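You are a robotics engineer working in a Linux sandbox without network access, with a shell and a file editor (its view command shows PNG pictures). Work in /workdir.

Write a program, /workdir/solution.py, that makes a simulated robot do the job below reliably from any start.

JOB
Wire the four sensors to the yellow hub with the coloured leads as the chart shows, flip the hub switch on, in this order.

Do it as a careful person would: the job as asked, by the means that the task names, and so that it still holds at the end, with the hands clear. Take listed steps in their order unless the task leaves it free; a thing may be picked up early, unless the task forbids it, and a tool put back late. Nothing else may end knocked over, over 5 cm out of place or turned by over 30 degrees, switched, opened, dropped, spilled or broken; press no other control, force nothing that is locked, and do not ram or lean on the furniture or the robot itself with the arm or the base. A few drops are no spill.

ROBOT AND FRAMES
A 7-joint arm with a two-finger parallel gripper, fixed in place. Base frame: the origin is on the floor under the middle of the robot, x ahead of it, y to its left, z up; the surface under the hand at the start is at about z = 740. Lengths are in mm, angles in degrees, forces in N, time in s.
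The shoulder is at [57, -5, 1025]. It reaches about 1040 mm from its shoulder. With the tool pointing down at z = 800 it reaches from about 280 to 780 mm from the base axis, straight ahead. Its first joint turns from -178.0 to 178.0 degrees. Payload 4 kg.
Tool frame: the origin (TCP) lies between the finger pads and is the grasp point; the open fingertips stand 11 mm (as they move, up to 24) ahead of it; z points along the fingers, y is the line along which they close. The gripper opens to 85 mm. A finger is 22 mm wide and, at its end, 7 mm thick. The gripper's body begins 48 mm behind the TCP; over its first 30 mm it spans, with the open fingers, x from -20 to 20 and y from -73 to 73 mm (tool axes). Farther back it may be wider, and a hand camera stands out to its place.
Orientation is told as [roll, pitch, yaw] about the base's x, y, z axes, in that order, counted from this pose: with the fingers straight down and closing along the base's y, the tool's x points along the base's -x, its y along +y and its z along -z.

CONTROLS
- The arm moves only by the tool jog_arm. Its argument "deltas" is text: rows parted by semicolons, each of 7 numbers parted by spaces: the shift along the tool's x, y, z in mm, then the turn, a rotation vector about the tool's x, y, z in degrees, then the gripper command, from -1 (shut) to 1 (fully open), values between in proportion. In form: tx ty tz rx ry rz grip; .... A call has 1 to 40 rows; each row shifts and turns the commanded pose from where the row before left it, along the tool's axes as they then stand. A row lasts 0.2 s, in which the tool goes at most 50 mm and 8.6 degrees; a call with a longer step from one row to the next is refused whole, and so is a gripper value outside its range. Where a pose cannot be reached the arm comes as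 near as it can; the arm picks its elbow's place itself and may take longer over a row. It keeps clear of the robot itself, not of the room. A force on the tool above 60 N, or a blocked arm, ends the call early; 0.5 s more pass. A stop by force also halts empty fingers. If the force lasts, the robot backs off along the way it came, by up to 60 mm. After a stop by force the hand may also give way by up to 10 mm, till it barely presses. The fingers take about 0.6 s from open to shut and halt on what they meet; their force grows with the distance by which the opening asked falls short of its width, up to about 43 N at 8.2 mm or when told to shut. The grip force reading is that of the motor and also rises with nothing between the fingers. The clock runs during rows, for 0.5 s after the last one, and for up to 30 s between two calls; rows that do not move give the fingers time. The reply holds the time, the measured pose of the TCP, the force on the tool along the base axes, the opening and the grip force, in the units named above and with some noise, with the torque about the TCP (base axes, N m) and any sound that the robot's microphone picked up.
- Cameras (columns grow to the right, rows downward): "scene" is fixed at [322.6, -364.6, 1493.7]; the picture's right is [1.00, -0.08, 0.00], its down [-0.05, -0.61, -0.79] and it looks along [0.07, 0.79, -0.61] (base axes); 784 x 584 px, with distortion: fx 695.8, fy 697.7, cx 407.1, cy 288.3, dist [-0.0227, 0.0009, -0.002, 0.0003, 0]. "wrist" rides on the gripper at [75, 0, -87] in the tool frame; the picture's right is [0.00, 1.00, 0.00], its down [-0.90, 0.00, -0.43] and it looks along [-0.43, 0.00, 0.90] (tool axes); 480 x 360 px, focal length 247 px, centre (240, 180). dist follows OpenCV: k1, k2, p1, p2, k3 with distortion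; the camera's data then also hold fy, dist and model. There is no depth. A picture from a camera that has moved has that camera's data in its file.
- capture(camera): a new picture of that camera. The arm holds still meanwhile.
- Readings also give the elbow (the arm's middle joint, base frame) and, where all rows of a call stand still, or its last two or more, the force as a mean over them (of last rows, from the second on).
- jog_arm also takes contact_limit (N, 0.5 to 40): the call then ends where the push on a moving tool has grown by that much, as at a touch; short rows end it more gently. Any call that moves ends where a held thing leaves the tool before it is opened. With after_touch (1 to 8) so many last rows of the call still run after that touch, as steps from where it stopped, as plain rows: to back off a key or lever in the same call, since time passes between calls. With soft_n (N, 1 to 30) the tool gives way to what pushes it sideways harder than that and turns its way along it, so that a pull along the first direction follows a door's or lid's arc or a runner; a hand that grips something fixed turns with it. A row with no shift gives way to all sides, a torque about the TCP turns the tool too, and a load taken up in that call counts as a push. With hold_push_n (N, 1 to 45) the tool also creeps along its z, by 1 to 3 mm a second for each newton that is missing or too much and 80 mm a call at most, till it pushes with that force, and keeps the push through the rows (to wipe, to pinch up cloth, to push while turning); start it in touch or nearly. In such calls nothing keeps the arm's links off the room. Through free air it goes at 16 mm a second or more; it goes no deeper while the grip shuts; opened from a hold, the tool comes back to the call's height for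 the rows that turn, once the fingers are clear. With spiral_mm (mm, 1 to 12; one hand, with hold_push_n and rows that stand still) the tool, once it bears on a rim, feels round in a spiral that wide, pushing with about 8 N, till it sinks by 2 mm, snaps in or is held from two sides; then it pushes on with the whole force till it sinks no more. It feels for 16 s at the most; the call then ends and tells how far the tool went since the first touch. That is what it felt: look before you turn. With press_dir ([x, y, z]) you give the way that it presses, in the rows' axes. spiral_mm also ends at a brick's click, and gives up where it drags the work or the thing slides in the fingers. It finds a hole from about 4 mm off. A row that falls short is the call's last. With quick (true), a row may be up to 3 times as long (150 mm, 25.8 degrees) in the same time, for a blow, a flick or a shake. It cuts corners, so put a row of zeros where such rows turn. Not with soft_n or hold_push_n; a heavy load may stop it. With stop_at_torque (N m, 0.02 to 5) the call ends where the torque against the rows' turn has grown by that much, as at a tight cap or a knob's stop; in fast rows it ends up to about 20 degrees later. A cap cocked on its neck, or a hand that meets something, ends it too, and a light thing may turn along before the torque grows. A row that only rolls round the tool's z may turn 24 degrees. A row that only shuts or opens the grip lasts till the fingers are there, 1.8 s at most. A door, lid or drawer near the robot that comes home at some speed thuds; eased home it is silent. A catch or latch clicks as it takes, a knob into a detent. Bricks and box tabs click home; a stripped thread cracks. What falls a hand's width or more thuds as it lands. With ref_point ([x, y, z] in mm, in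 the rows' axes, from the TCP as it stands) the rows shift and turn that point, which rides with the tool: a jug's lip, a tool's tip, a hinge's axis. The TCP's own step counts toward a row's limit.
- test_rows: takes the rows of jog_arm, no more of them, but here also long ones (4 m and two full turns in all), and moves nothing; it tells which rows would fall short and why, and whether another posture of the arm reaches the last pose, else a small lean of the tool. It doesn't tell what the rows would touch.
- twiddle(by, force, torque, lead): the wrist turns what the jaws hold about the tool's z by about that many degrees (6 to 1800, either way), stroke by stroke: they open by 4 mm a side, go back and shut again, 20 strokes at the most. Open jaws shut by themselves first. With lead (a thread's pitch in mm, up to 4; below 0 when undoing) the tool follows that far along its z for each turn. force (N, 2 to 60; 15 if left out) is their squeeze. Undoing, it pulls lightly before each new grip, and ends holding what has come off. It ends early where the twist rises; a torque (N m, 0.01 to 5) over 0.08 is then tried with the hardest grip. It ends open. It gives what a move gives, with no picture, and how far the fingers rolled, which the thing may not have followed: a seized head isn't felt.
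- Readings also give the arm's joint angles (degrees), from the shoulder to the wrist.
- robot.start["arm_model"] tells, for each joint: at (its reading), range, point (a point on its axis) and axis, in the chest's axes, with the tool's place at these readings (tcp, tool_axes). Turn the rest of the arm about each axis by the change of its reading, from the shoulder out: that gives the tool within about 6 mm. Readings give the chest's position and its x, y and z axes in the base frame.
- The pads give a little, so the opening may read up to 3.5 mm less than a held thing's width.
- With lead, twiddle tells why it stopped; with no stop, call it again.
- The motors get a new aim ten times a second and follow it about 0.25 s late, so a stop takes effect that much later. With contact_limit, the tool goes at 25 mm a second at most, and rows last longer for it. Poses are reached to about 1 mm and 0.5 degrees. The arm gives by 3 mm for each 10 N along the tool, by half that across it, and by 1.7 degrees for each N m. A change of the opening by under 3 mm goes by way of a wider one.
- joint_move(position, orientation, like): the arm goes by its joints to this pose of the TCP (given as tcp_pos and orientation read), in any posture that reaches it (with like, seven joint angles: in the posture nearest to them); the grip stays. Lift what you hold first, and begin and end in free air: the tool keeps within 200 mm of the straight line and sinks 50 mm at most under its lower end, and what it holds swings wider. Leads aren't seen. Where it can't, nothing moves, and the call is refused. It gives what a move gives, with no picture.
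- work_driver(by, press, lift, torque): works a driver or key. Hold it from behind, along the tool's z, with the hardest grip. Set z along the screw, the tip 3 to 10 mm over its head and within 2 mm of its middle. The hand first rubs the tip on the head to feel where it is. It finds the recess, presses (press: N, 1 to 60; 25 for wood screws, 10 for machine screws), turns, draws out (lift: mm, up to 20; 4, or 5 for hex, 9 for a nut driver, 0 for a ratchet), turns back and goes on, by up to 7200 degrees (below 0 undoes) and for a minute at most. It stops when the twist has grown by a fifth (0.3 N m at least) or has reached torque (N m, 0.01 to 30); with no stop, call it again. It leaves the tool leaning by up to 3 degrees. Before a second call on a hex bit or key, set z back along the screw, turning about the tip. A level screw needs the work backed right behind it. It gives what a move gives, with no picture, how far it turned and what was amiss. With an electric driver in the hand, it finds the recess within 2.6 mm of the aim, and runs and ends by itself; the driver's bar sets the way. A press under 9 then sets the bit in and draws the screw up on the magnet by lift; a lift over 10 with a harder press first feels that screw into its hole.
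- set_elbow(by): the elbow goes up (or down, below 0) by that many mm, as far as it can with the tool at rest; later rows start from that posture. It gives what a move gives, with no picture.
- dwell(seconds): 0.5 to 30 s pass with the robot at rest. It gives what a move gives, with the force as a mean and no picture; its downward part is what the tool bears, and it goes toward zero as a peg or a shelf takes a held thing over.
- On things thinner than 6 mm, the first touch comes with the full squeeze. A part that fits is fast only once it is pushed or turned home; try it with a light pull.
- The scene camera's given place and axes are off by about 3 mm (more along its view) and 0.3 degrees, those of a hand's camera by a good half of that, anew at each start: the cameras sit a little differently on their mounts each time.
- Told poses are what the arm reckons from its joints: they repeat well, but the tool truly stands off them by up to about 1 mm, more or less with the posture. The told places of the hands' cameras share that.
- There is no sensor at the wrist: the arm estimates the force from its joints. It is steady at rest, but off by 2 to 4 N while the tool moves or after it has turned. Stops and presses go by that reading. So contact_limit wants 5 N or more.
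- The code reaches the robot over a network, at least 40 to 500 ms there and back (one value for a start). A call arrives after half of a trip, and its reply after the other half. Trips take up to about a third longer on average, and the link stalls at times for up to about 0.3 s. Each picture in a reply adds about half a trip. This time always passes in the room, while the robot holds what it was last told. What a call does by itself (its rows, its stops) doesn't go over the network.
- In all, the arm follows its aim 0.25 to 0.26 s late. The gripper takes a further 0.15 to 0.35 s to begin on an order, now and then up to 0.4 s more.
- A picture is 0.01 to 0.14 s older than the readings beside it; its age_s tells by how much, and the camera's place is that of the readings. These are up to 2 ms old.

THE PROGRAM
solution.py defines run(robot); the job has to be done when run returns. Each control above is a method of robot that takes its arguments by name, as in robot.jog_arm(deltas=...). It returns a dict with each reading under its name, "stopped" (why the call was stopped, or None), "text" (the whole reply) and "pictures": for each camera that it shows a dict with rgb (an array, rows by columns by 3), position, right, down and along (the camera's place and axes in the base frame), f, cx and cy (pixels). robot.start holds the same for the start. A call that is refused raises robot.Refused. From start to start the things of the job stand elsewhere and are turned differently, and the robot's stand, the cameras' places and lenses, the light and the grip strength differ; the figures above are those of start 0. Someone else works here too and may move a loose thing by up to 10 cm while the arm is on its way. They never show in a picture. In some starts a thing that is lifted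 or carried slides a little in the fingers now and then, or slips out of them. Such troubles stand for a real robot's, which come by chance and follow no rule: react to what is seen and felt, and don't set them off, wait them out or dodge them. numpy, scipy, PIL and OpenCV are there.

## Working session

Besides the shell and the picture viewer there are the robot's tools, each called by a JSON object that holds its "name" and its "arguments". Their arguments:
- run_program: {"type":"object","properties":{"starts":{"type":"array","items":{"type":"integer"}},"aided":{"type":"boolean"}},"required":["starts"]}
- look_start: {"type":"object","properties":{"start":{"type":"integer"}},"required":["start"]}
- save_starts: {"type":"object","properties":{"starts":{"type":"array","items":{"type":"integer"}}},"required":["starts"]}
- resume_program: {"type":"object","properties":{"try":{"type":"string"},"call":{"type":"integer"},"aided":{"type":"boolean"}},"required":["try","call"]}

Start 0 reads:
t: 0.0
tcp_pos: [454.6, 111.4, 1133.3]
orientation: [0.1, -0.1, 0.0]
contact_force: [0.0, 0.0, 0.0]
moment: [0.0, 0.0, 0.0]
width: 85.2
gripper_force: 0.2
joint angles: [-28.1, 28.1, -75.5, 73.9, 27.4, 97.4, 138.4]
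elbow: [225.0, -100.1, 1398.9]
chest position: [0.1, 0.1, 1024.7]
chest axes: [[1.0, 0.0, 0.0], [0.0, 1.0, 0.0], [0.0, 0.0, 1.0]]
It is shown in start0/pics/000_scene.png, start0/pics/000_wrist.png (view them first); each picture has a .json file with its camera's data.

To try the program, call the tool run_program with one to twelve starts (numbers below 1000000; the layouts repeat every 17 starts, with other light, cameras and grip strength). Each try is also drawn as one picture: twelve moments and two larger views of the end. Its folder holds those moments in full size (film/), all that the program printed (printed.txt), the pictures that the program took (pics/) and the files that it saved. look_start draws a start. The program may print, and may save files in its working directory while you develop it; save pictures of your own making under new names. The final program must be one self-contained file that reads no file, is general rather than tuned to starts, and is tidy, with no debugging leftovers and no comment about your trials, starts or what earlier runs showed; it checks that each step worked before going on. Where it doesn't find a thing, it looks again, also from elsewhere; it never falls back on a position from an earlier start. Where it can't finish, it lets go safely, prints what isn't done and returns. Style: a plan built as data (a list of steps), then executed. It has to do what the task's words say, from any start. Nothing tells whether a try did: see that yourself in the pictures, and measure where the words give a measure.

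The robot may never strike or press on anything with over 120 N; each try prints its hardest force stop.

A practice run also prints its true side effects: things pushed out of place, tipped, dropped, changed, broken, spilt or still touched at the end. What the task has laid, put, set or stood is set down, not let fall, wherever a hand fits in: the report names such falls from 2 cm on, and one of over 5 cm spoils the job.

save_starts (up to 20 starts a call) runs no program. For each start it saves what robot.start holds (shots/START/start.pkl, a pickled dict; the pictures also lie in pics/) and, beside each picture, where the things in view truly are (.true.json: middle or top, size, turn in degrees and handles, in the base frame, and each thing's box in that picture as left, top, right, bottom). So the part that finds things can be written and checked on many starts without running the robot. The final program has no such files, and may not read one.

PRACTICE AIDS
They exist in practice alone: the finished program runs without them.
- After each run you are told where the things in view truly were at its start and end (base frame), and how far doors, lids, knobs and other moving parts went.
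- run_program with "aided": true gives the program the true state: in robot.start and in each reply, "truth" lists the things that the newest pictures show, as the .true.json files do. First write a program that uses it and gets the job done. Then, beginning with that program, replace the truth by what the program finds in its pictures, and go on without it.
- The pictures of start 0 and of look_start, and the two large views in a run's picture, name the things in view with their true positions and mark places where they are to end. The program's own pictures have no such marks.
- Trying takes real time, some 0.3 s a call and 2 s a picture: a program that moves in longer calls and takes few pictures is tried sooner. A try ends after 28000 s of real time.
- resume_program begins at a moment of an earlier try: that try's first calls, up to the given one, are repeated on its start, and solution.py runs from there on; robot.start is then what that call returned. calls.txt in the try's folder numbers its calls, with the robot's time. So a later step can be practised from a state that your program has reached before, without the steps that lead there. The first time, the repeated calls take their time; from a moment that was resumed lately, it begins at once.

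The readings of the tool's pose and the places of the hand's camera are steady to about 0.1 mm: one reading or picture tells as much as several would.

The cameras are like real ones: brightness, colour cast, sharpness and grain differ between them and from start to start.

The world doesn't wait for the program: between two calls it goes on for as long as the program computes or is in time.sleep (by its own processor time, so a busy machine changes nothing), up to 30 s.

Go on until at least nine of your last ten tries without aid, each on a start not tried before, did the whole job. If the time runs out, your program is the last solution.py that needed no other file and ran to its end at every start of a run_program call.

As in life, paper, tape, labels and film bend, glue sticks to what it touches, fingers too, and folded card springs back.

```bash
cd /workdir; ls -laR . | head -50; cat start0/pics/*.json; nproc; free -g; python3 -c "import sys,cv2,numpy,scipy;print(sys.version,cv2.__version__,numpy.__version__,scipy.__version__)"
```

```text
.:
total 16
drwxr-xr-x  4 agent agent 4096 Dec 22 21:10 .
drwxr-xr-x 22 root  root  4096 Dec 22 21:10 ..
drwxr-xr-x  2 agent agent 4096 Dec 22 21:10 pics
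drwxr-xr-x  3 agent agent 4096 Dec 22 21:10 start0

./pics:
total 8
drwxr-xr-x 2 agent agent 4096 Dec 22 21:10 .
drwxr-xr-x 4 agent agent 4096 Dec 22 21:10 ..

./start0:
total 12
drwxr-xr-x 3 agent agent 4096 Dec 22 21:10 .
drwxr-xr-x 4 agent agent 4096 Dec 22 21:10 ..
drwxr-xr-x 2 agent agent 4096 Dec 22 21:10 pics

./start0/pics:
total 912
drwxr-xr-x 2 agent agent   4096 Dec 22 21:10 .
drwxr-xr-x 3 agent agent   4096 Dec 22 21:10 ..
-rw-r--r-- 1 agent agent    273 Jan  1  1970 000_scene.json
-rw-r--r-- 1 agent agent 690426 Jan  1  1970 000_scene.png
-rw-r--r-- 1 agent agent    190 Jan  1  1970 000_wrist.json
-rw-r--r-- 1 agent agent 224441 Jan  1  1970 000_wrist.png
{"position": [322.6, -364.6, 1493.7], "right": [0.9965, -0.0832, 0.0], "down": [-0.0507, -0.6071, -0.793], "along": [0.066, 0.7903, -0.6092], "f": 695.8, "cx": 407.1, "cy": 288.3, "fy": 697.7, "dist": [-0.0227, 0.0009, -0.002, 0.0003, 0], "model": "radial", "age_s": 0.044}{"position": [379.2, 111.9, 1220.7], "right": [-0.0001, 1.0, 0.0003], "down": [0.9021, 0.0, 0.4314], "along": [0.4314, 0.0003, -0.9021], "f": 246.7, "cx": 240.0, "cy": 180.0, "age_s": 0.017}2
               total        used        free      shared  buff/cache   available
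Mem:               3           0           3           0           0           3
Swap:              0           0           0
3.13.15 (main, Aug  5 2026, 12:25:43) [GCC 15.3.0] 4.12.0 2.3.5 1.16.1
```

View /workdir/start0/pics/000_scene.png

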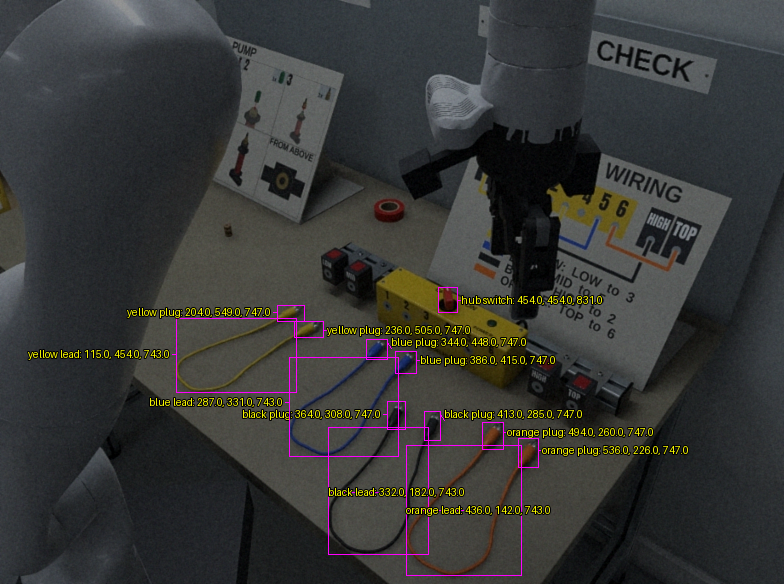

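View /workdir/start0/pics/000_wrist.png

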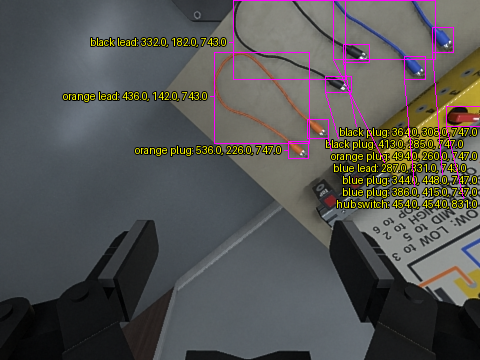

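{"name": "save_starts", "arguments": {"starts": [0,1,2,3,4,5,6,7,8,9,10,11,12,13,14,15,16]}}

```text
shots/0: start.pkl, pics/000_scene.true.json, pics/000_wrist.true.json
shots/1: start.pkl, pics/000_scene.true.json, pics/000_wrist.true.json
shots/2: start.pkl, pics/000_scene.true.json, pics/000_wrist.true.json
shots/3: start.pkl, pics/000_scene.true.json, pics/000_wrist.true.json
shots/4: start.pkl, pics/000_scene.true.json, pics/000_wrist.true.json
shots/5: start.pkl, pics/000_scene.true.json, pics/000_wrist.true.json
shots/6: start.pkl, pics/000_scene.true.json, pics/000_wrist.true.json
shots/7: start.pkl, pics/000_scene.true.json, pics/000_wrist.true.json
shots/8: start.pkl, pics/000_scene.true.json, pics/000_wrist.true.json
shots/9: start.pkl, pics/000_scene.true.json, pics/000_wrist.true.json
shots/10: start.pkl, pics/000_scene.true.json, pics/000_wrist.true.json
shots/11: start.pkl, pics/000_scene.true.json, pics/000_wrist.true.json
shots/12: start.pkl, pics/000_scene.true.json, pics/000_wrist.true.json
shots/13: start.pkl, pics/000_scene.true.json, pics/000_wrist.true.json
shots/14: start.pkl, pics/000_scene.true.json, pics/000_wrist.true.json
shots/15: start.pkl, pics/000_scene.true.json, pics/000_wrist.true.json
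shots/16: start.pkl, pics/000_scene.true.json, pics/000_wrist.true.json
```

```bash
cd /workdir; ls -la shots/0 shots/0/pics; cat shots/0/pics/*.true.json; python3 -c "
import pickle
d=pickle.load(open('shots/0/start.pkl','rb'))
for k,v in d.items():
    if k!='pictures': print(k,':',v)
    else:
        for c,p in v.items(): print(c,{a:(b if a!='rgb' else (b.shape,b.dtype)) for a,b in p.items()})
"
```

```text
shots/0:
total 1864
drwxr-xr-x  3 agent agent    4096 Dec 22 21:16 .
drwxr-xr-x 19 agent agent    4096 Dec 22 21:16 ..
drwxr-xr-x  2 agent agent    4096 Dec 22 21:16 pics
-rw-r--r--  1 agent agent 1894743 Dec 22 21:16 start.pkl

shots/0/pics:
total 948
drwxr-xr-x 2 agent agent   4096 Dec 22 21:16 .
drwxr-xr-x 3 agent agent   4096 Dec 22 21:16 ..
-rw-r--r-- 1 agent agent    273 Jan  1  1970 000_scene.json
-rw-r--r-- 1 agent agent 720048 Jan  1  1970 000_scene.png
-rw-r--r-- 1 agent agent   2451 Jan  1  1970 000_scene.true.json
-rw-r--r-- 1 agent agent    190 Jan  1  1970 000_wrist.json
-rw-r--r-- 1 agent agent 222831 Jan  1  1970 000_wrist.png
-rw-r--r-- 1 agent agent   2349 Jan  1  1970 000_wrist.true.json
{"time_s": 0.0, "things": [{"name": "yellow lead", "centre": [115.0, 454.0, 743.0], "corners": [[71.0, 386.0, 742.0], [216.0, 492.0, 747.0], [185.0, 536.0, 747.0], [36.0, 444.0, 742.0]], "top_z": 747.0, "box": [176, 318, 296, 392]}, {"name": "yellow plug", "centre": [204.0, 549.0, 747.0], "size": [14.0, 14.0, 52.0], "yaw": -55.0, "tilt": 90, "foot_top_z": [740.0, 754.0], "box": [277, 305, 304, 321]}, {"name": "yellow plug", "centre": [236.0, 505.0, 747.0], "size": [14.0, 14.0, 52.0], "yaw": -55.0, "tilt": 90, "foot_top_z": [740.0, 754.0], "box": [294, 321, 323, 337]}, {"name": "black lead", "centre": [332.0, 182.0, 743.0], "corners": [[273.0, 131.0, 742.0], [334.0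, 103.0, 742.0], [403.0, 264.0, 747.0], [354.0, 287.0, 747.0]], "top_z": 747.0, "box": [328, 427, 428, 554]}, {"name": "black plug", "centre": [364.0, 308.0, 747.0], "size": [14.0, 14.0, 52.0], "yaw": -25.0, "tilt": 90, "foot_top_z": [740.0, 754.0], "box": [387, 401, 405, 429]}, {"name": "black plug", "centre": [413.0, 285.0, 747.0], "size": [14.0, 14.0, 52.0], "yaw": -25.0, "tilt": 90, "foot_top_z": [740.0, 754.0], "box": [424, 411, 440, 440]}, {"name": "orange lead", "centre": [436.0, 142.0, 743.0], "corners": [[363.0, 110.0, 742.0], [418.0, 65.0, 742.0], [521.0, 208.0, 747.0], [479.0, 242.0, 747.0]], "top_z": 747.0, "box": [406, 445, 521, 575]}, {"name": "orange plug", "centre": [494.0, 260.0, 747.0], "size": [14.0, 14.0, 52.0], "yaw": -39.0, "tilt": 90, "foot_top_z": [740.0, 754.0], "box": [482, 422, 503, 449]}, {"name": "orange plug", "centre": [536.0, 226.0, 747.0], "size": [14.0, 14.0, 52.0], "yaw": -39.0, "tilt": 90, "foot_top_z": [740.0, 754.0], "box": [518, 438, 538, 467]}, {"name": "blue lead", "centre": [287.0, 331.0, 743.0], "corners": [[215.0, 293.0, 742.0], [269.0, 251.0, 742.0], [372.0, 397.0, 747.0], [329.0, 430.0, 747.0]], "top_z": 747.0, "box": [289, 357, 398, 456]}, {"name": "blue plug", "centre": [344.0, 448.0, 747.0], "size": [14.0, 14.0, 52.0], "yaw": -38.0, "tilt": 90, "foot_top_z": [740.0, 754.0], "box": [366, 339, 387, 359]}, {"name": "blue plug", "centre": [386.0, 415.0, 747.0], "size": [14.0, 14.0, 52.0], "yaw": -38.0, "tilt": 90, "foot_top_z": [740.0, 754.0], "box": [395, 351, 416, 373]}, {"name": "hub switch", "centre": [454.0, 454.0, 831.0], "handles": [[454.0, 454.0, 836.0]], "moves": "turns", "axis": [0.0, 0.0, -1.0], "pivot": [454.0, 454.0, 820.0], "now": 0.0, "shut_open": [0.0, 90.0], "box": [438, 287, 457, 312]}]}{"time_s": 0.0, "things":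 [{"name": "yellow lead", "centre": [115.0, 454.0, 743.0], "corners": [[71.0, 386.0, 742.0], [216.0, 492.0, 747.0], [185.0, 536.0, 747.0], [36.0, 444.0, 742.0]], "top_z": 747.0}, {"name": "yellow plug", "centre": [204.0, 549.0, 747.0], "size": [14.0, 14.0, 52.0], "yaw": -55.0, "tilt": 90, "foot_top_z": [740.0, 754.0]}, {"name": "yellow plug", "centre": [236.0, 505.0, 747.0], "size": [14.0, 14.0, 52.0], "yaw": -55.0, "tilt": 90, "foot_top_z": [740.0, 754.0]}, {"name": "black lead", "centre": [332.0, 182.0, 743.0], "corners": [[273.0, 131.0, 742.0], [334.0, 103.0, 742.0], [403.0, 264.0, 747.0], [354.0, 287.0, 747.0]], "top_z": 747.0, "box": [233, 0, 345, 79]}, {"name": "black plug", "centre": [364.0, 308.0, 747.0], "size": [14.0, 14.0, 52.0], "yaw": -25.0, "tilt": 90, "foot_top_z": [740.0, 754.0], "box": [343, 44, 369, 62]}, {"name": "black plug", "centre": [413.0, 285.0, 747.0], "size": [14.0, 14.0, 52.0], "yaw": -25.0, "tilt": 90, "foot_top_z": [740.0, 754.0], "box": [325, 76, 351, 92]}, {"name": "orange lead", "centre": [436.0, 142.0, 743.0], "corners": [[363.0, 110.0, 742.0], [418.0, 65.0, 742.0], [521.0, 208.0, 747.0], [479.0, 242.0, 747.0]], "top_z": 747.0, "box": [214, 52, 309, 143]}, {"name": "orange plug", "centre": [494.0, 260.0, 747.0], "size": [14.0, 14.0, 52.0], "yaw": -39.0, "tilt": 90, "foot_top_z": [740.0, 754.0], "box": [307, 119, 328, 138]}, {"name": "orange plug", "centre": [536.0, 226.0, 747.0], "size": [14.0, 14.0, 52.0], "yaw": -39.0, "tilt": 90, "foot_top_z": [740.0, 754.0], "box": [288, 141, 308, 158]}, {"name": "blue lead", "centre": [287.0, 331.0, 743.0], "corners": [[215.0, 293.0, 742.0], [269.0, 251.0, 742.0], [372.0, 397.0, 747.0], [329.0, 430.0, 747.0]], "top_z": 747.0, "box": [333, 0, 435, 59]}, {"name": "blue plug", "centre": [344.0, 448.0,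 747.0], "size": [14.0, 14.0, 52.0], "yaw": -38.0, "tilt": 90, "foot_top_z": [740.0, 754.0], "box": [432, 27, 453, 52]}, {"name": "blue plug", "centre": [386.0, 415.0, 747.0], "size": [14.0, 14.0, 52.0], "yaw": -38.0, "tilt": 90, "foot_top_z": [740.0, 754.0], "box": [404, 56, 425, 79]}, {"name": "hub switch", "centre": [454.0, 454.0, 831.0], "handles": [[454.0, 454.0, 836.0]], "moves": "turns", "axis": [0.0, 0.0, -1.0], "pivot": [454.0, 454.0, 820.0], "now": 0.0, "shut_open": [0.0, 90.0], "box": [446, 106, 480, 126]}]}stopped : None
text : t: 0.0
tcp_pos: [454.6, 111.4, 1133.3]
orientation: [0.1, -0.1, 0.0]
contact_force: [0.0, 0.0, 0.0]
moment: [0.0, 0.0, 0.0]
width: 85.2
gripper_force: 0.2
joint angles: [-28.1, 28.1, -75.5, 73.9, 27.4, 97.4, 138.4]
elbow: [225.0, -100.1, 1398.9]
chest position: [0.1, 0.1, 1024.7]
chest axes: [[1.0, 0.0, 0.0], [0.0, 1.0, 0.0], [0.0, 0.0, 1.0]]
t : 0.0
tcp_pos : [454.6, 111.4, 1133.3]
orientation : [0.1, -0.1, 0.0]
contact_force : [0.0, 0.0, 0.0]
moment : [0.0, 0.0, 0.0]
width : 85.2
gripper_force : 0.2
joint angles : [-28.1, 28.1, -75.5, 73.9, 27.4, 97.4, 138.4]
elbow : [225.0, -100.1, 1398.9]
chest position : [0.1, 0.1, 1024.7]
chest axes : [[1.0, 0.0, 0.0], [0.0, 1.0, 0.0], [0.0, 0.0, 1.0]]
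scene {'position': array([ 322.6, -364.6, 1493.7]), 'right': array([ 0.9965, -0.0832,  0.    ]), 'down': array([-0.0507, -0.6071, -0.793 ]), 'along': array([ 0.066 ,  0.7903, -0.6092]), 'f': 695.8, 'cx': 407.1, 'cy': 288.3, 'fy': 697.7, 'dist': array([-0.0227,  0.0009, -0.002 ,  0.0003,  0.    ]), 'model': 'radial', 'age_s': 0.044, 'rgb': ((584, 784, 3), dtype('uint8'))}
wrist {'position': array([ 379.2,  111.9, 1220.7]), 'right': array([-1.e-04,  1.e+00,  3.e-04]), 'down': array([0.9021, 0.    , 0.4314]), 'along': array([ 4.314e-01,  3.000e-04, -9.021e-01]), 'f': 246.7, 'cx': 240.0, 'cy': 180.0, 'age_s': 0.017, 'rgb': ((360, 480, 3), dtype('uint8'))}
arm_model : {'at': [-28.15, 28.11, -75.45, 73.92, 27.42, 97.37, 138.4], 'range': [[-175.0, 175.0], [-126.0, 126.0], [-175.0, 175.0], [2.0, 145.0], [-175.0, 175.0], [-117.0, 117.0], [-175.0, 175.0]], 'point': [[60.0, 0.0, -128.4], [57.5, -4.7, 0.0], [141.9, -57.1, 185.6], [225.2, -99.9, 374.0], [375.7, 41.2, 404.1], [454.2, 111.1, 418.0], [454.4, 111.4, 250.5]], 'axis': [[0.0, 0.0, 1.0], [0.4718, 0.8817, 0.0], [-0.4155, 0.2223, -0.882], [-0.6343, 0.6243, 0.4561], [-0.7416, -0.6581, -0.1305], [-0.6637, 0.748, -0.0005], [-0.002, -0.0011, 1.0]], 'slides': [False, False, False, False, False, False, False], 'tcp': [454.7, 111.5, 108.5], 'tool_axes': [[-1.0, 0.0004, -0.002], [0.0004, 1.0, 0.0011], [0.002, 0.0011, -1.0]]}
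```

```bash
cd /workdir; mkdir -p v; cat > mont.py <<'E'
import pickle,numpy as np,cv2
ims=[]
for s in range(17):
    d=pickle.load(open(f'shots/{s}/start.pkl','rb'))
    im=d['pictures']['scene']['rgb'].astype(np.float32)
    im=np.clip(im/np.percentile(im,99.5)*255,0,255).astype(np.uint8)[:,:,::-1].copy()
    cv2.putText(im,str(s),(10,30),0,1,(0,255,0),2)
    ims.append(im)
    print(s,d['tcp_pos'],d['orientation'],d['pictures']['scene']['position'],d['pictures']['scene']['along'],im.shape, d['pictures']['wrist']['f'],d['joint angles'] if 'joint angles' in d else None)
for k in range(0,17,4):
    g=ims[k:k+4]
    while len(g)<4:g.append(np.zeros_like(ims[0]))
    cv2.imwrite(f'v/m{k//4}.png',np.vstack([np.hstack(g[:2]),np.hstack(g[2:])]))
E
python3 mont.py
```

```text
0 [454.6, 111.4, 1133.3] [0.1, -0.1, 0.0] [ 322.6 -364.6 1493.7] [ 0.066   0.7903 -0.6092] (584, 784, 3) 246.7 [-28.1, 28.1, -75.5, 73.9, 27.4, 97.4, 138.4]
1 [430.3, -4.4, 1162.4] [-0.1, -0.1, 0.0] [-958.7  692.6 1856.1] [ 0.7917 -0.2058 -0.5752] (584, 784, 3) 246.7 [121.2, -30.4, 81.5, 78.3, 31.2, 104.3, 147.5]
2 [151.4, 344.4, 1119.7] [0.0, 0.0, 0.0] [-398.7  562.1 1488.6] [ 0.7536 -0.2457 -0.6097] (584, 784, 3) 246.7 [74.5, 5.8, -0.5, 86.8, 0.0, 87.4, 105.0]
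3 [448.4, 102.6, 1096.7] [0.0, -0.1, -0.1] [-654.7  430.4 1604.1] [ 0.8328 -0.0507 -0.5512] (584, 784, 3) 246.7 [-31.7, 27.0, -74.1, 81.8, 25.9, 90.2, 139.4]
4 [266.6, 266.2, 1164.2] [0.0, 0.0, 0.0] [ 462.4 -436.3 1825.8] [-0.1155  0.6765 -0.7273] (584, 784, 3) 246.7 [51.4, 3.3, -0.6, 81.4, 0.0, 95.3, 128.0]
5 [446.6, 244.0, 1139.4] [0.0, 0.1, 0.1] [ -26.6  498.7 1474.1] [ 0.5277 -0.6117 -0.5894] (584, 784, 3) 246.7 [21.5, 21.2, -17.4, 64.1, 6.2, 95.7, 142.9]
6 [149.1, 345.5, 1131.8] [0.0, 0.0, 0.0] [ 397.5 -427.9 1439.2] [-0.1103  0.8159 -0.5676] (584, 784, 3) 246.7 [75.2, 5.8, -0.1, 84.6, 0.0, 89.6, 104.6]
7 [89.7, 365.1, 1101.6] [0.1, -0.1, 0.0] [ 507.5 -484.  1876.8] [-0.1321  0.6331 -0.7627] (584, 784, 3) 246.7 [84.7, 7.3, -0.6, 88.4, 0.1, 84.2, 94.8]
8 [459.8, -13.8, 1085.8] [0.0, 0.0, 0.1] [-449.6  494.7 1823.7] [ 0.658  -0.1583 -0.7362] (584, 784, 3) 246.7 [52.5, 34.4, 95.7, 87.1, -34.5, 95.6, -139.4]
9 [423.2, 342.1, 1105.6] [0.1, 0.0, -0.1] [-273.7  605.7 1457.4] [ 0.7529 -0.2425 -0.6119] (584, 784, 3) 246.7 [42.5, 26.0, -1.1, 61.7, 0.5, 92.2, 136.5]
10 [362.3, 101.0, 1180.4] [0.0, 0.0, 0.0] [ -39.1  459.1 1496.7] [ 0.5556 -0.5278 -0.6425] (584, 784, 3) 246.7 [2.9, 1.5, -15.9, 80.4, 0.4, 98.1, 161.3]
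11 [521.8, 151.3, 1107.4] [0.0, 0.0, 0.1] [-286.6  479.1 1430.4] [ 0.8146 -0.1205 -0.5673] (584, 784, 3) 246.7 [-3.6, 28.9, -40.4, 63.4, 18.3, 93.6, 148.3]
12 [140.3, 349.0, 1098.2] [0.1, 0.0, 0.0] [ 486.5 -728.3 2143.6] [-0.0662  0.671  -0.7385] (584, 784, 3) 246.7 [76.0, 6.2, -0.9, 90.2, 0.1, 83.5, 103.0]
13 [94.8, 364.4, 1132.7] [0.1, 0.0, 0.0] [ 499.9 -314.4 1591.7] [-0.132   0.6378 -0.7588] (584, 784, 3) 246.7 [84.2, 7.0, -0.1, 83.1, 0.0, 89.8, 95.6]
14 [286.8, 359.6, 1101.8] [0.0, 0.0, 0.0] [-286.3  416.5 1530.1] [ 0.7378 -0.0757 -0.6707] (584, 784, 3) 246.7 [58.5, 15.3, 1.2, 78.2, -0.3, 86.5, 122.7]
15 [405.8, 361.4, 1102.8] [0.0, 0.0, 0.0] [ 659.7 -345.9 1472.1] [-0.267   0.7467 -0.6093] (584, 784, 3) 246.7 [46.9, 26.2, 1.4, 62.0, -0.6, 91.8, 134.4]
16 [47.7, 446.6, 1093.0] [0.0, 0.0, 0.0] [ 433.4 -342.4 1420.2] [-0.117   0.8203 -0.5599] (584, 784, 3) 246.7 [92.8, 18.4, 2.0, 75.5, -0.6, 86.1, 89.2]
```

View /workdir/v/m0.png

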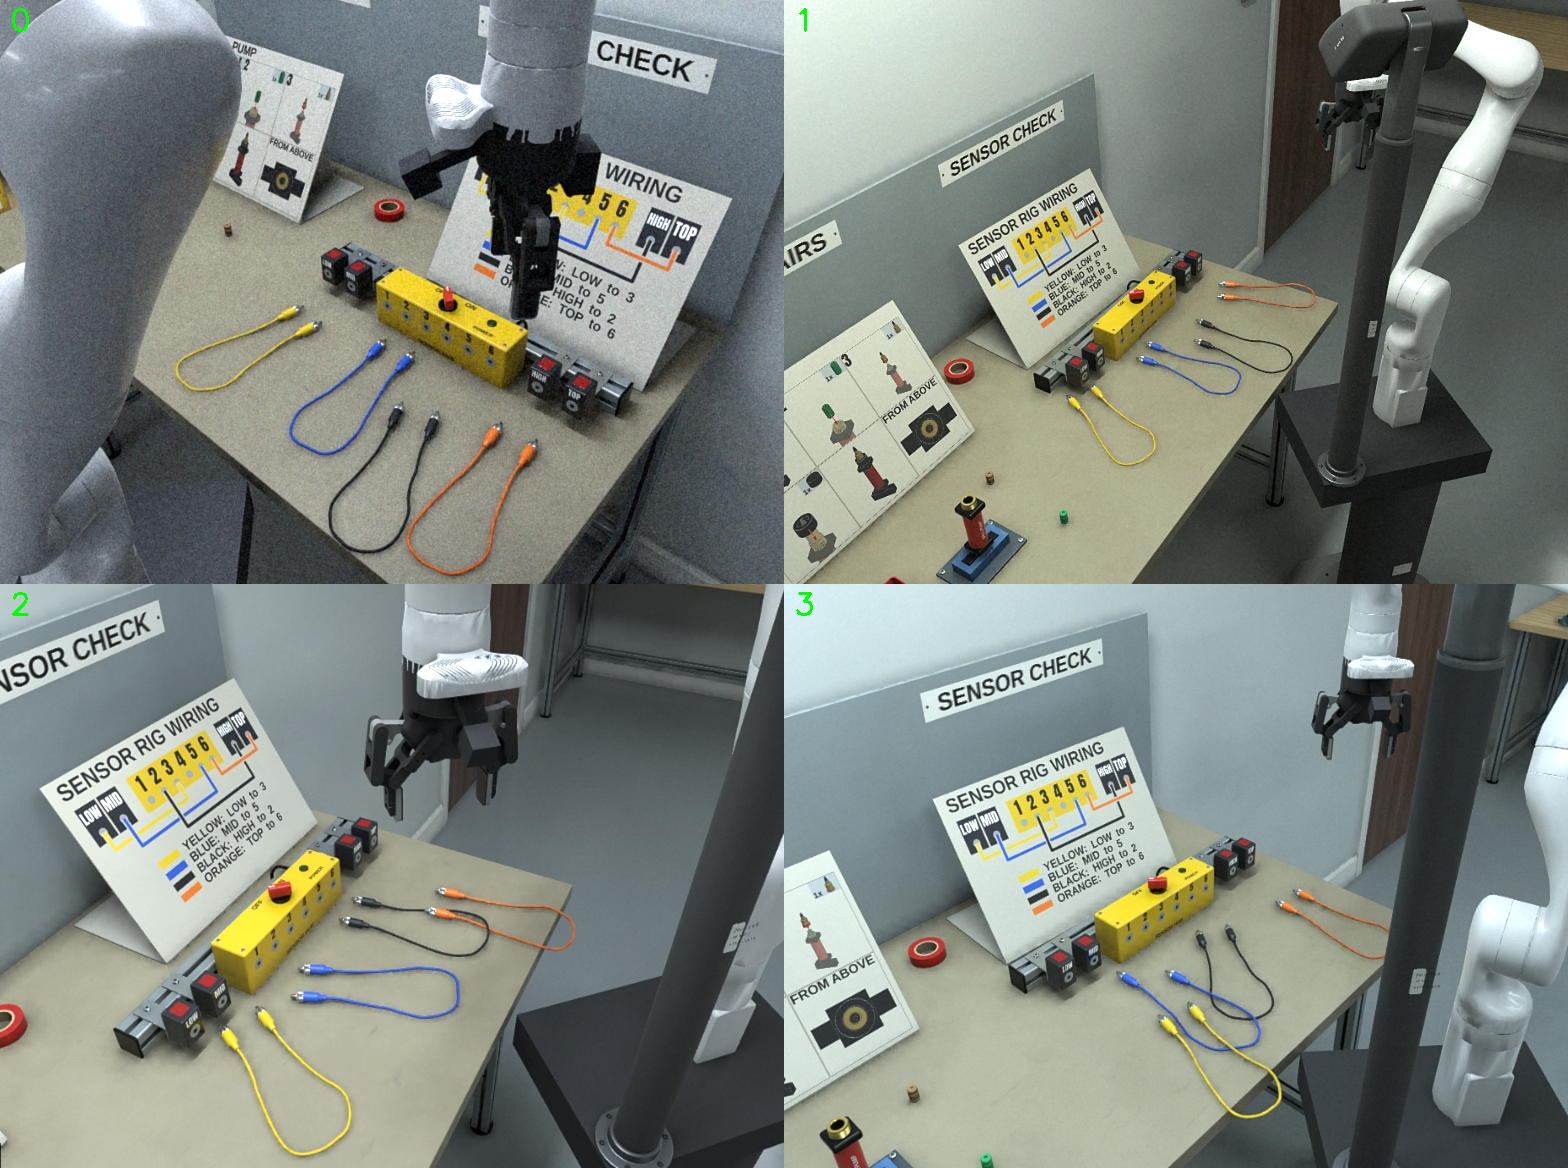

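View /workdir/v/m1.png

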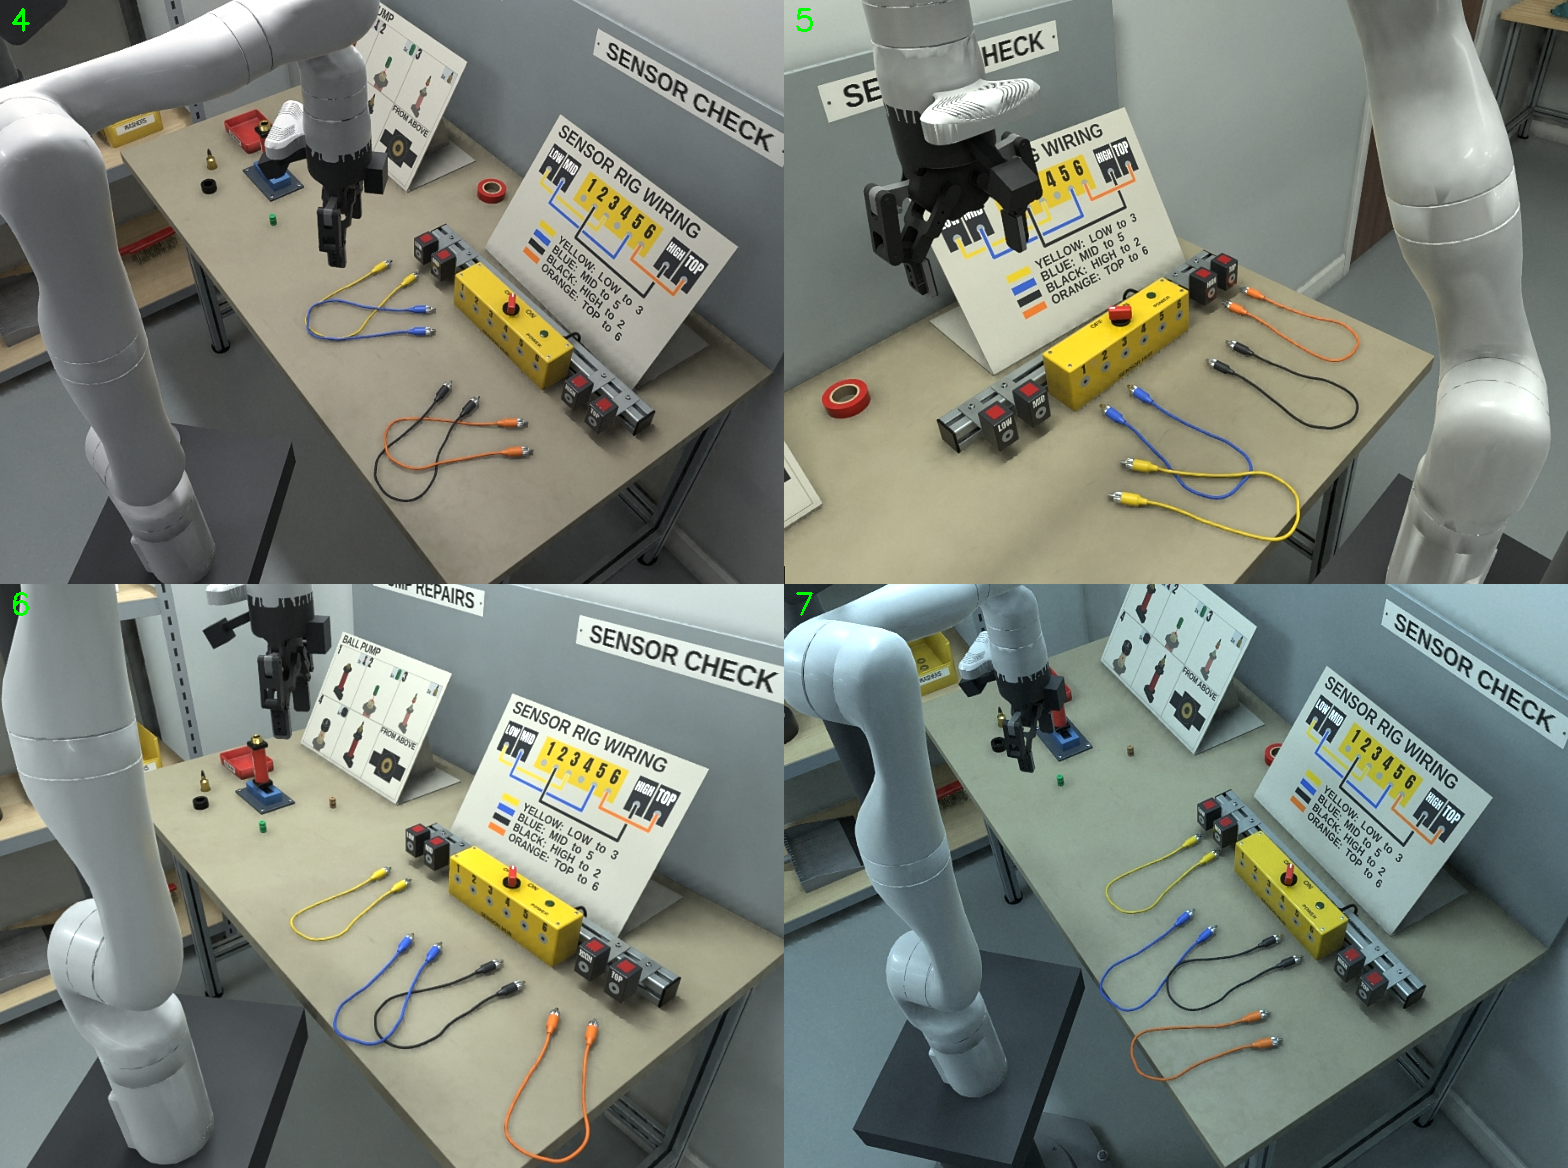

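View /workdir/v/m2.png

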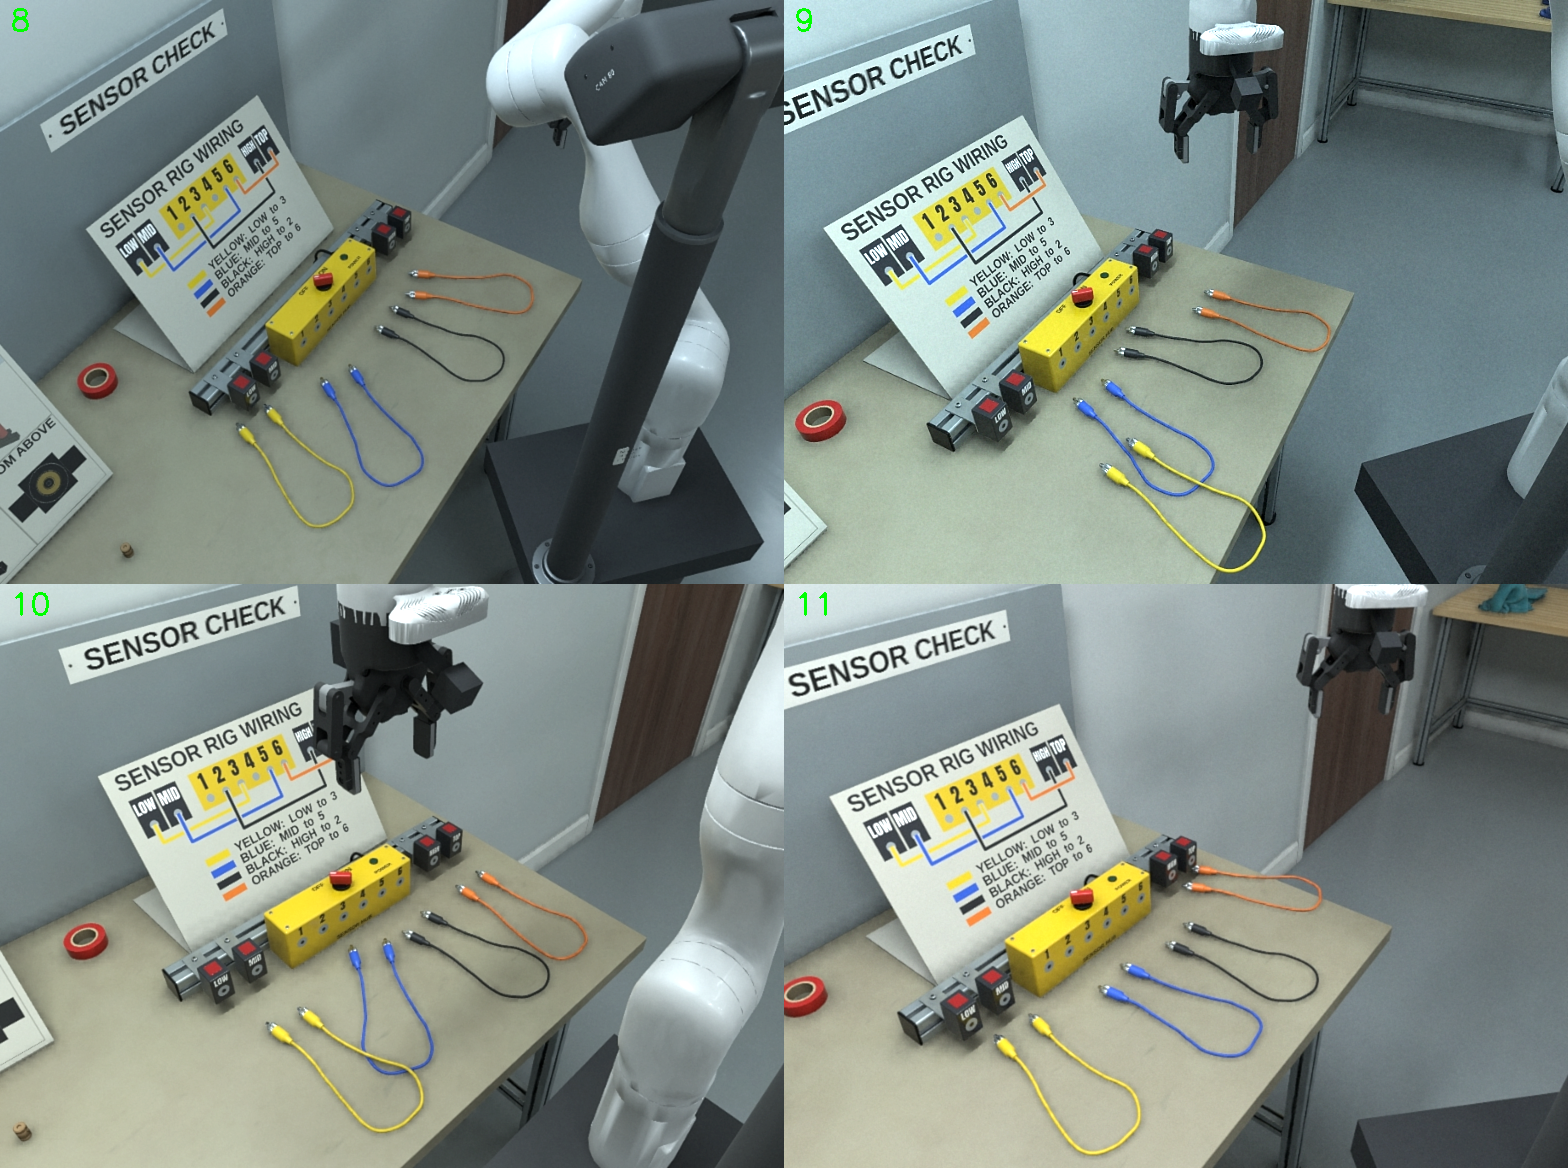

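View /workdir/v/m3.png

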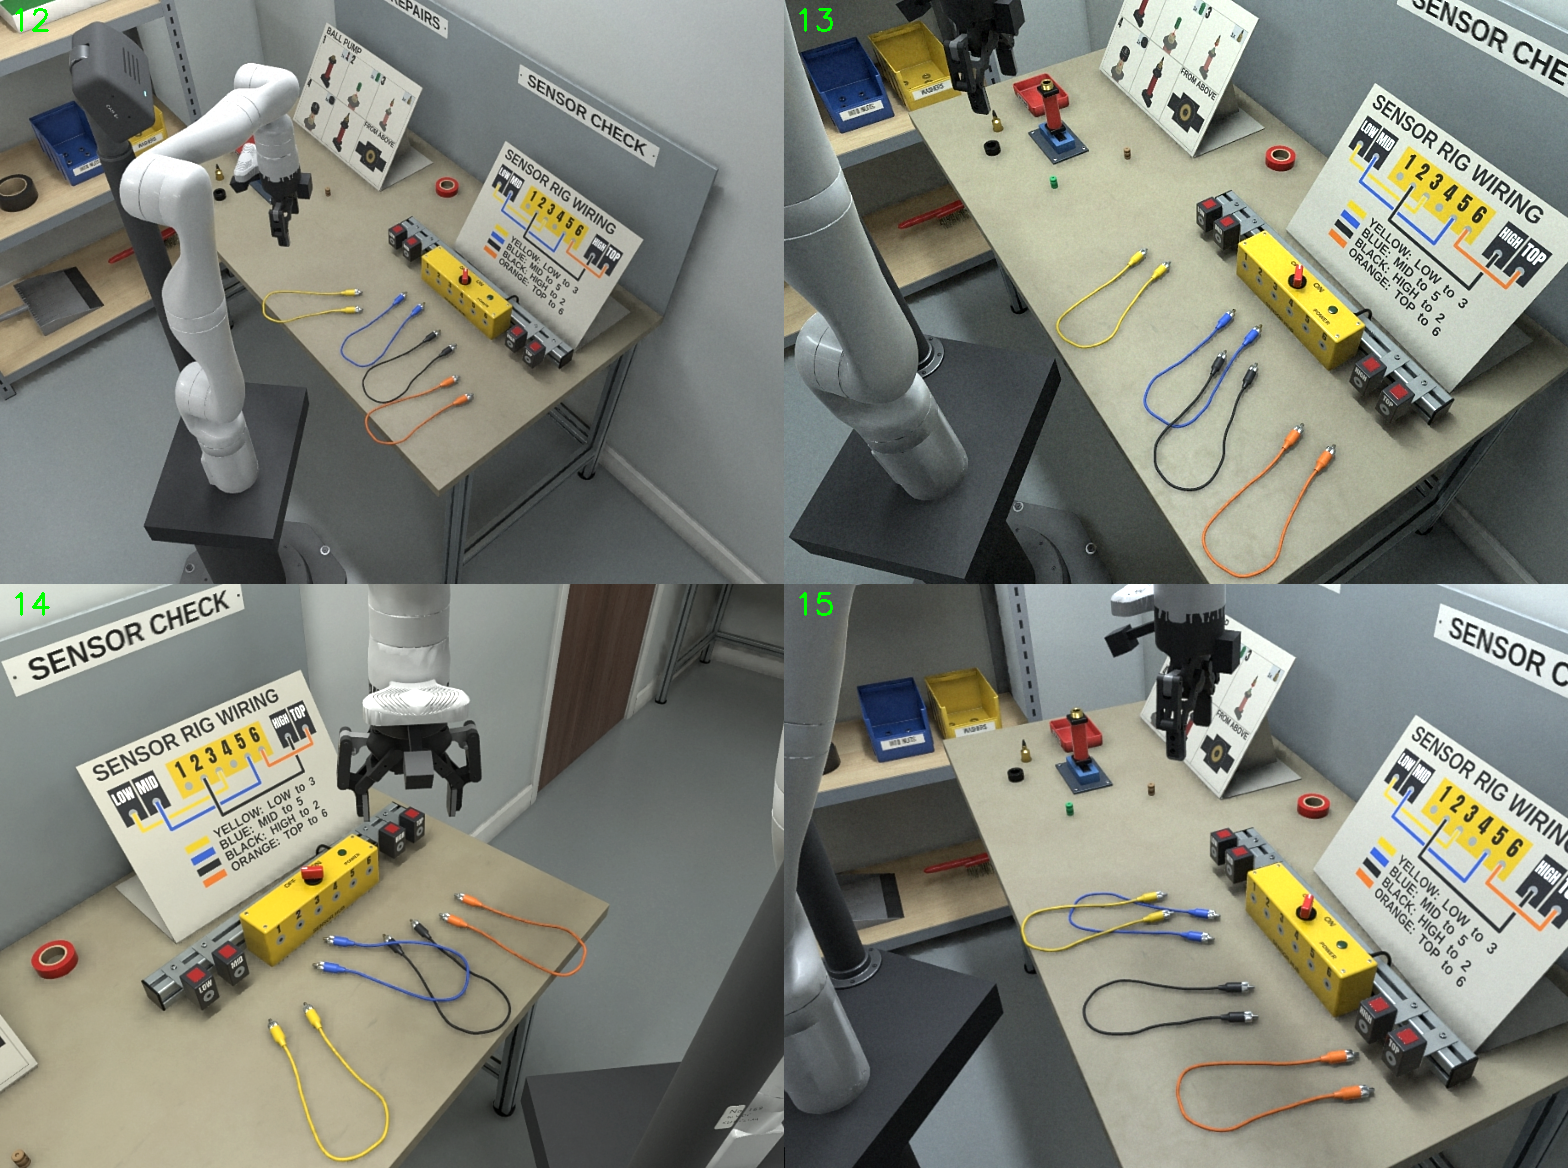

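```bash
cd /workdir; python3 -c "
import json,numpy as np
for s in range(17):
    t=json.load(open(f'shots/{s}/pics/000_scene.true.json'))['things']
    sw=[x for x in t if x['name']=='hub switch'][0]
    print(s,sw['pivot'],round(np.hypot(*sw['pivot'][:2])),[(x['name'][:3],[int(v) for v in x['centre']],int(x['yaw']),x['tilt']) for x in t if 'plug' in x['name']][::2], set(x['name'] for x in t if 'plug' not in x['name'] and 'lead' not in x['name']))
"
```

```text
0 [454.0, 454.0, 820.0] 642 [('yel', [204, 549, 747], -55, 90), ('bla', [364, 308, 747], -25, 90), ('ora', [494, 260, 747], -39, 90), ('blu', [344, 448, 747], -38, 90)] {'hub switch'}
1 [454.0, 454.0, 820.0] 642 [('yel', [238, 632, 747], -66, 90), ('bla', [353, 324, 747], -45, 90), ('ora', [510, 222, 747], -19, 90), ('blu', [328, 460, 747], -38, 90)] {'hub switch'}
2 [419.0, 489.0, 820.0] 644 [('yel', [243, 599, 747], -71, 90), ('bla', [411, 383, 747], -36, 90), ('ora', [390, 245, 747], -37, 90), ('blu', [280, 483, 747], -22, 90)] {'hub switch'}
3 [489.0, 419.0, 820.0] 644 [('yel', [227, 412, 747], -59, 90), ('bla', [438, 345, 747], -80, 90), ('ora', [526, 178, 747], -47, 90), ('blu', [339, 475, 747], -46, 90)] {'hub switch'}
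4 [489.0, 489.0, 820.0] 692 [('yel', [234, 629, 747], -40, 90), ('bla', [393, 352, 747], -24, 89), ('ora', [513, 307, 747], -79, 90), ('blu', [329, 530, 747], -79, 90)] {'hub switch'}
5 [592.0, -50.0, 820.0] 594 [('yel', [400, 134, 747], -61, 90), ('bla', [467, -132, 747], -86, 90), ('ora', [541, -262, 747], -86, 90), ('blu', [519, 45, 747], -91, 90)] {'hub switch'}
6 [454.0, 454.0, 820.0] 642 [('yel', [219, 559, 747], -37, 90), ('bla', [428, 332, 747], -52, 90), ('ora', [519, 232, 747], -15, 90), ('blu', [292, 371, 747], -20, 90)] {'hub switch'}
7 [489.0, 419.0, 820.0] 644 [('yel', [292, 543, 747], -39, 90), ('bla', [476, 336, 747], -50, 90), ('ora', [473, 181, 747], -61, 90), ('blu', [316, 356, 747], -31, 90)] {'hub switch'}
8 [489.0, 419.0, 820.0] 644 [('yel', [267, 588, 747], -62, 90), ('bla', [421, 323, 747], -43, 90), ('ora', [493, 246, 747], -20, 90), ('blu', [324, 444, 747], -72, 90)] {'hub switch'}
9 [525.0, 525.0, 820.0] 742 [('yel', [246, 543, 747], -56, 90), ('bla', [466, 469, 747], -32, 90), ('ora', [523, 318, 747], -41, 90), ('blu', [373, 559, 747], -62, 90)] {'hub switch'}
10 [592.0, 0.0, 820.0] 592 [('yel', [481, 208, 747], -82, 90), ('bla', [482, -55, 747], -77, 90), ('ora', [498, -193, 747], -88, 90), ('blu', [517, 41, 747], -117, 90)] {'hub switch'}
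11 [525.0, 525.0, 820.0] 742 [('yel', [332, 636, 747], -54, 90), ('bla', [491, 386, 747], -39, 90), ('ora', [643, 336, 747], -21, 90), ('blu', [409, 491, 747], -39, 90)] {'hub switch'}
12 [489.0, 489.0, 820.0] 692 [('yel', [223, 493, 747], -81, 90), ('bla', [424, 380, 747], -44, 90), ('ora', [473, 259, 747], -55, 90), ('blu', [340, 486, 747], -33, 90)] {'hub switch'}
13 [525.0, 383.0, 820.0] 650 [('yel', [239, 454, 747], -25, 90), ('bla', [422, 257, 747], -15, 90), ('ora', [551, 151, 747], -27, 90), ('blu', [419, 345, 747], -26, 90)] {'hub switch'}
14 [489.0, 489.0, 820.0] 692 [('yel', [261, 546, 747], -64, 90), ('bla', [408, 372, 747], -58, 90), ('ora', [450, 271, 747], -36, 90), ('blu', [371, 473, 747], -17, 90)] {'hub switch'}
15 [560.0, 419.0, 820.0] 699 [('yel', [304, 464, 747], -54, 90), ('bla', [490, 318, 747], -69, 90), ('ora', [649, 247, 747], -62, 90), ('blu', [397, 452, 747], -82, 90)] {'hub switch'}
16 [489.0, 489.0, 820.0] 692 [('yel', [227, 493, 747], -25, 90), ('bla', [469, 387, 747], -72, 90), ('ora', [565, 296, 747], -40, 90), ('blu', [351, 476, 747], -62, 90)] {'valve', 'hub switch'}
```

```bash
cd /workdir; cat > base.py <<'E'
import numpy as np, cv2, pickle, time
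from scipy.spatial.transform import Rotation as Rot
R0=np.diag([-1.,1.,-1.])
def rot_of(o): return Rot.from_euler('xyz',o,degrees=True).as_matrix()@R0
def ori_of(R): return Rot.from_matrix(R@R0).as_euler('xyz',degrees=True)
def tool(yaw,lean=0.): return Rot.from_euler('yz',[-lean,yaw],degrees=True).as_matrix()@R0
class Arm:
    def __init__(s,robot):
        s.r=robot; s.last=robot.start; s.grip=1.0; s.n=0
    @property
    def p(s): return np.array(s.last['tcp_pos'],float)
    @property
    def R(s): return rot_of(s.last['orientation'])
    def show(s,tag=''):
        l=s.last
        print(tag,l['t'],l['tcp_pos'],l['orientation'],'F',l['contact_force'],'M',l['moment'],'w',l['width'],l['gripper_force'],l['stopped'],l['joint angles'],{k:v for k,v in l.items() if k not in ('t','tcp_pos','orientation','contact_force','moment','width','gripper_force','stopped','joint angles','text','pictures','truth','elbow','chest position','chest axes','arm_model')}, list(l.get('pictures',{})))
    def move(s,p,R=None,grip=None,step=45,ang=8,extra=0,**kw):
        if R is None:R=s.R
        if grip is not None:s.grip=grip
        p0,Rc=s.p,s.R
        d=np.array(p,float)-p0; rv=Rot.from_matrix(Rc.T@R).as_rotvec(degrees=True)
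        n=int(max(1,np.ceil(np.linalg.norm(d)/step),np.ceil(np.linalg.norm(rv)/ang)))
        rows=[];dR=Rot.from_rotvec(rv/n,degrees=True).as_matrix()
        for i in range(n):
            rows.append(list(Rc.T@d/n)+list(rv/n)+[s.grip]);Rc=Rc@dR
        rows+=[[0]*6+[s.grip]]*extra
        s.last=s.r.jog_arm(deltas=';'.join(' '.join('%.3f'%v for v in r) for r in rows),**kw)
        s.show('move %s'%np.round(p,1))
    def snap(s,name,cam='wrist'):
        r=s.r.capture(camera=cam)
        d=dict(r); d['last']={k:v for k,v in s.last.items() if k!='pictures'}
        pickle.dump(d,open(name+'.pkl','wb'))
        return r
E
cat base.py > solution.py; cat >> solution.py <<'E'
def run(robot):
    a=Arm(robot)
    T=robot.start['truth']
    print(type(T),str(T)[:300])
    if isinstance(T,dict): T=T['things']
    sw=np.array([t for t in T if t['name']=='hub switch'][0]['pivot'])
    yaw=45 if sw[1]>200 else 0
    f=np.array([np.cos(np.radians(yaw)),np.sin(np.radians(yaw)),0]);l=np.array([-f[1],f[0],0]);z=np.array([0,0,1.])
    a.move(sw-200*f+220*z,tool(yaw,0)); print(a.last['text']); r=a.snap('a0'); print(r['text'], r.keys())
    a.move(sw-120*f+120*z,tool(yaw,30)); a.snap('a1')
    a.move(sw-120*f+20*z,tool(yaw,30)); a.snap('a2')
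    a.move(sw-70*f-10*z,tool(yaw,30)); a.snap('a3')
    a.move(sw-70*f-10*z+160*l,tool(yaw,30)); a.snap('a4')
    a.move(sw-70*f-10*z-160*l,tool(yaw,30)); a.snap('a5')
    a.move(sw-70*f+60*z,tool(yaw,0))
    a.move(sw+50*z,tool(yaw,0)); a.snap('a6')
    pl=[t for t in T if t['name']=='yellow plug'][0]
    c=np.array(pl['centre']);y=pl['yaw']+90
    a.move(c+120*z,tool(y,0)); a.snap('a7')
    a.move(c+50*z,tool(y,0),grip=0); a.snap('a8')
    a.move(c+21*z,tool(y,0),grip=0,step=10); a.snap('a9')
    a.move(a.p,grip=-1,extra=5); a.snap('a10')
    a.move(a.p+60*z,step=15); a.snap('a11'); a.snap('s11','scene')
    a.move(a.p-60*z,step=15); a.move(a.p,grip=0,extra=5); a.move(a.p+100*z)
E
```

```text
(no output)
```

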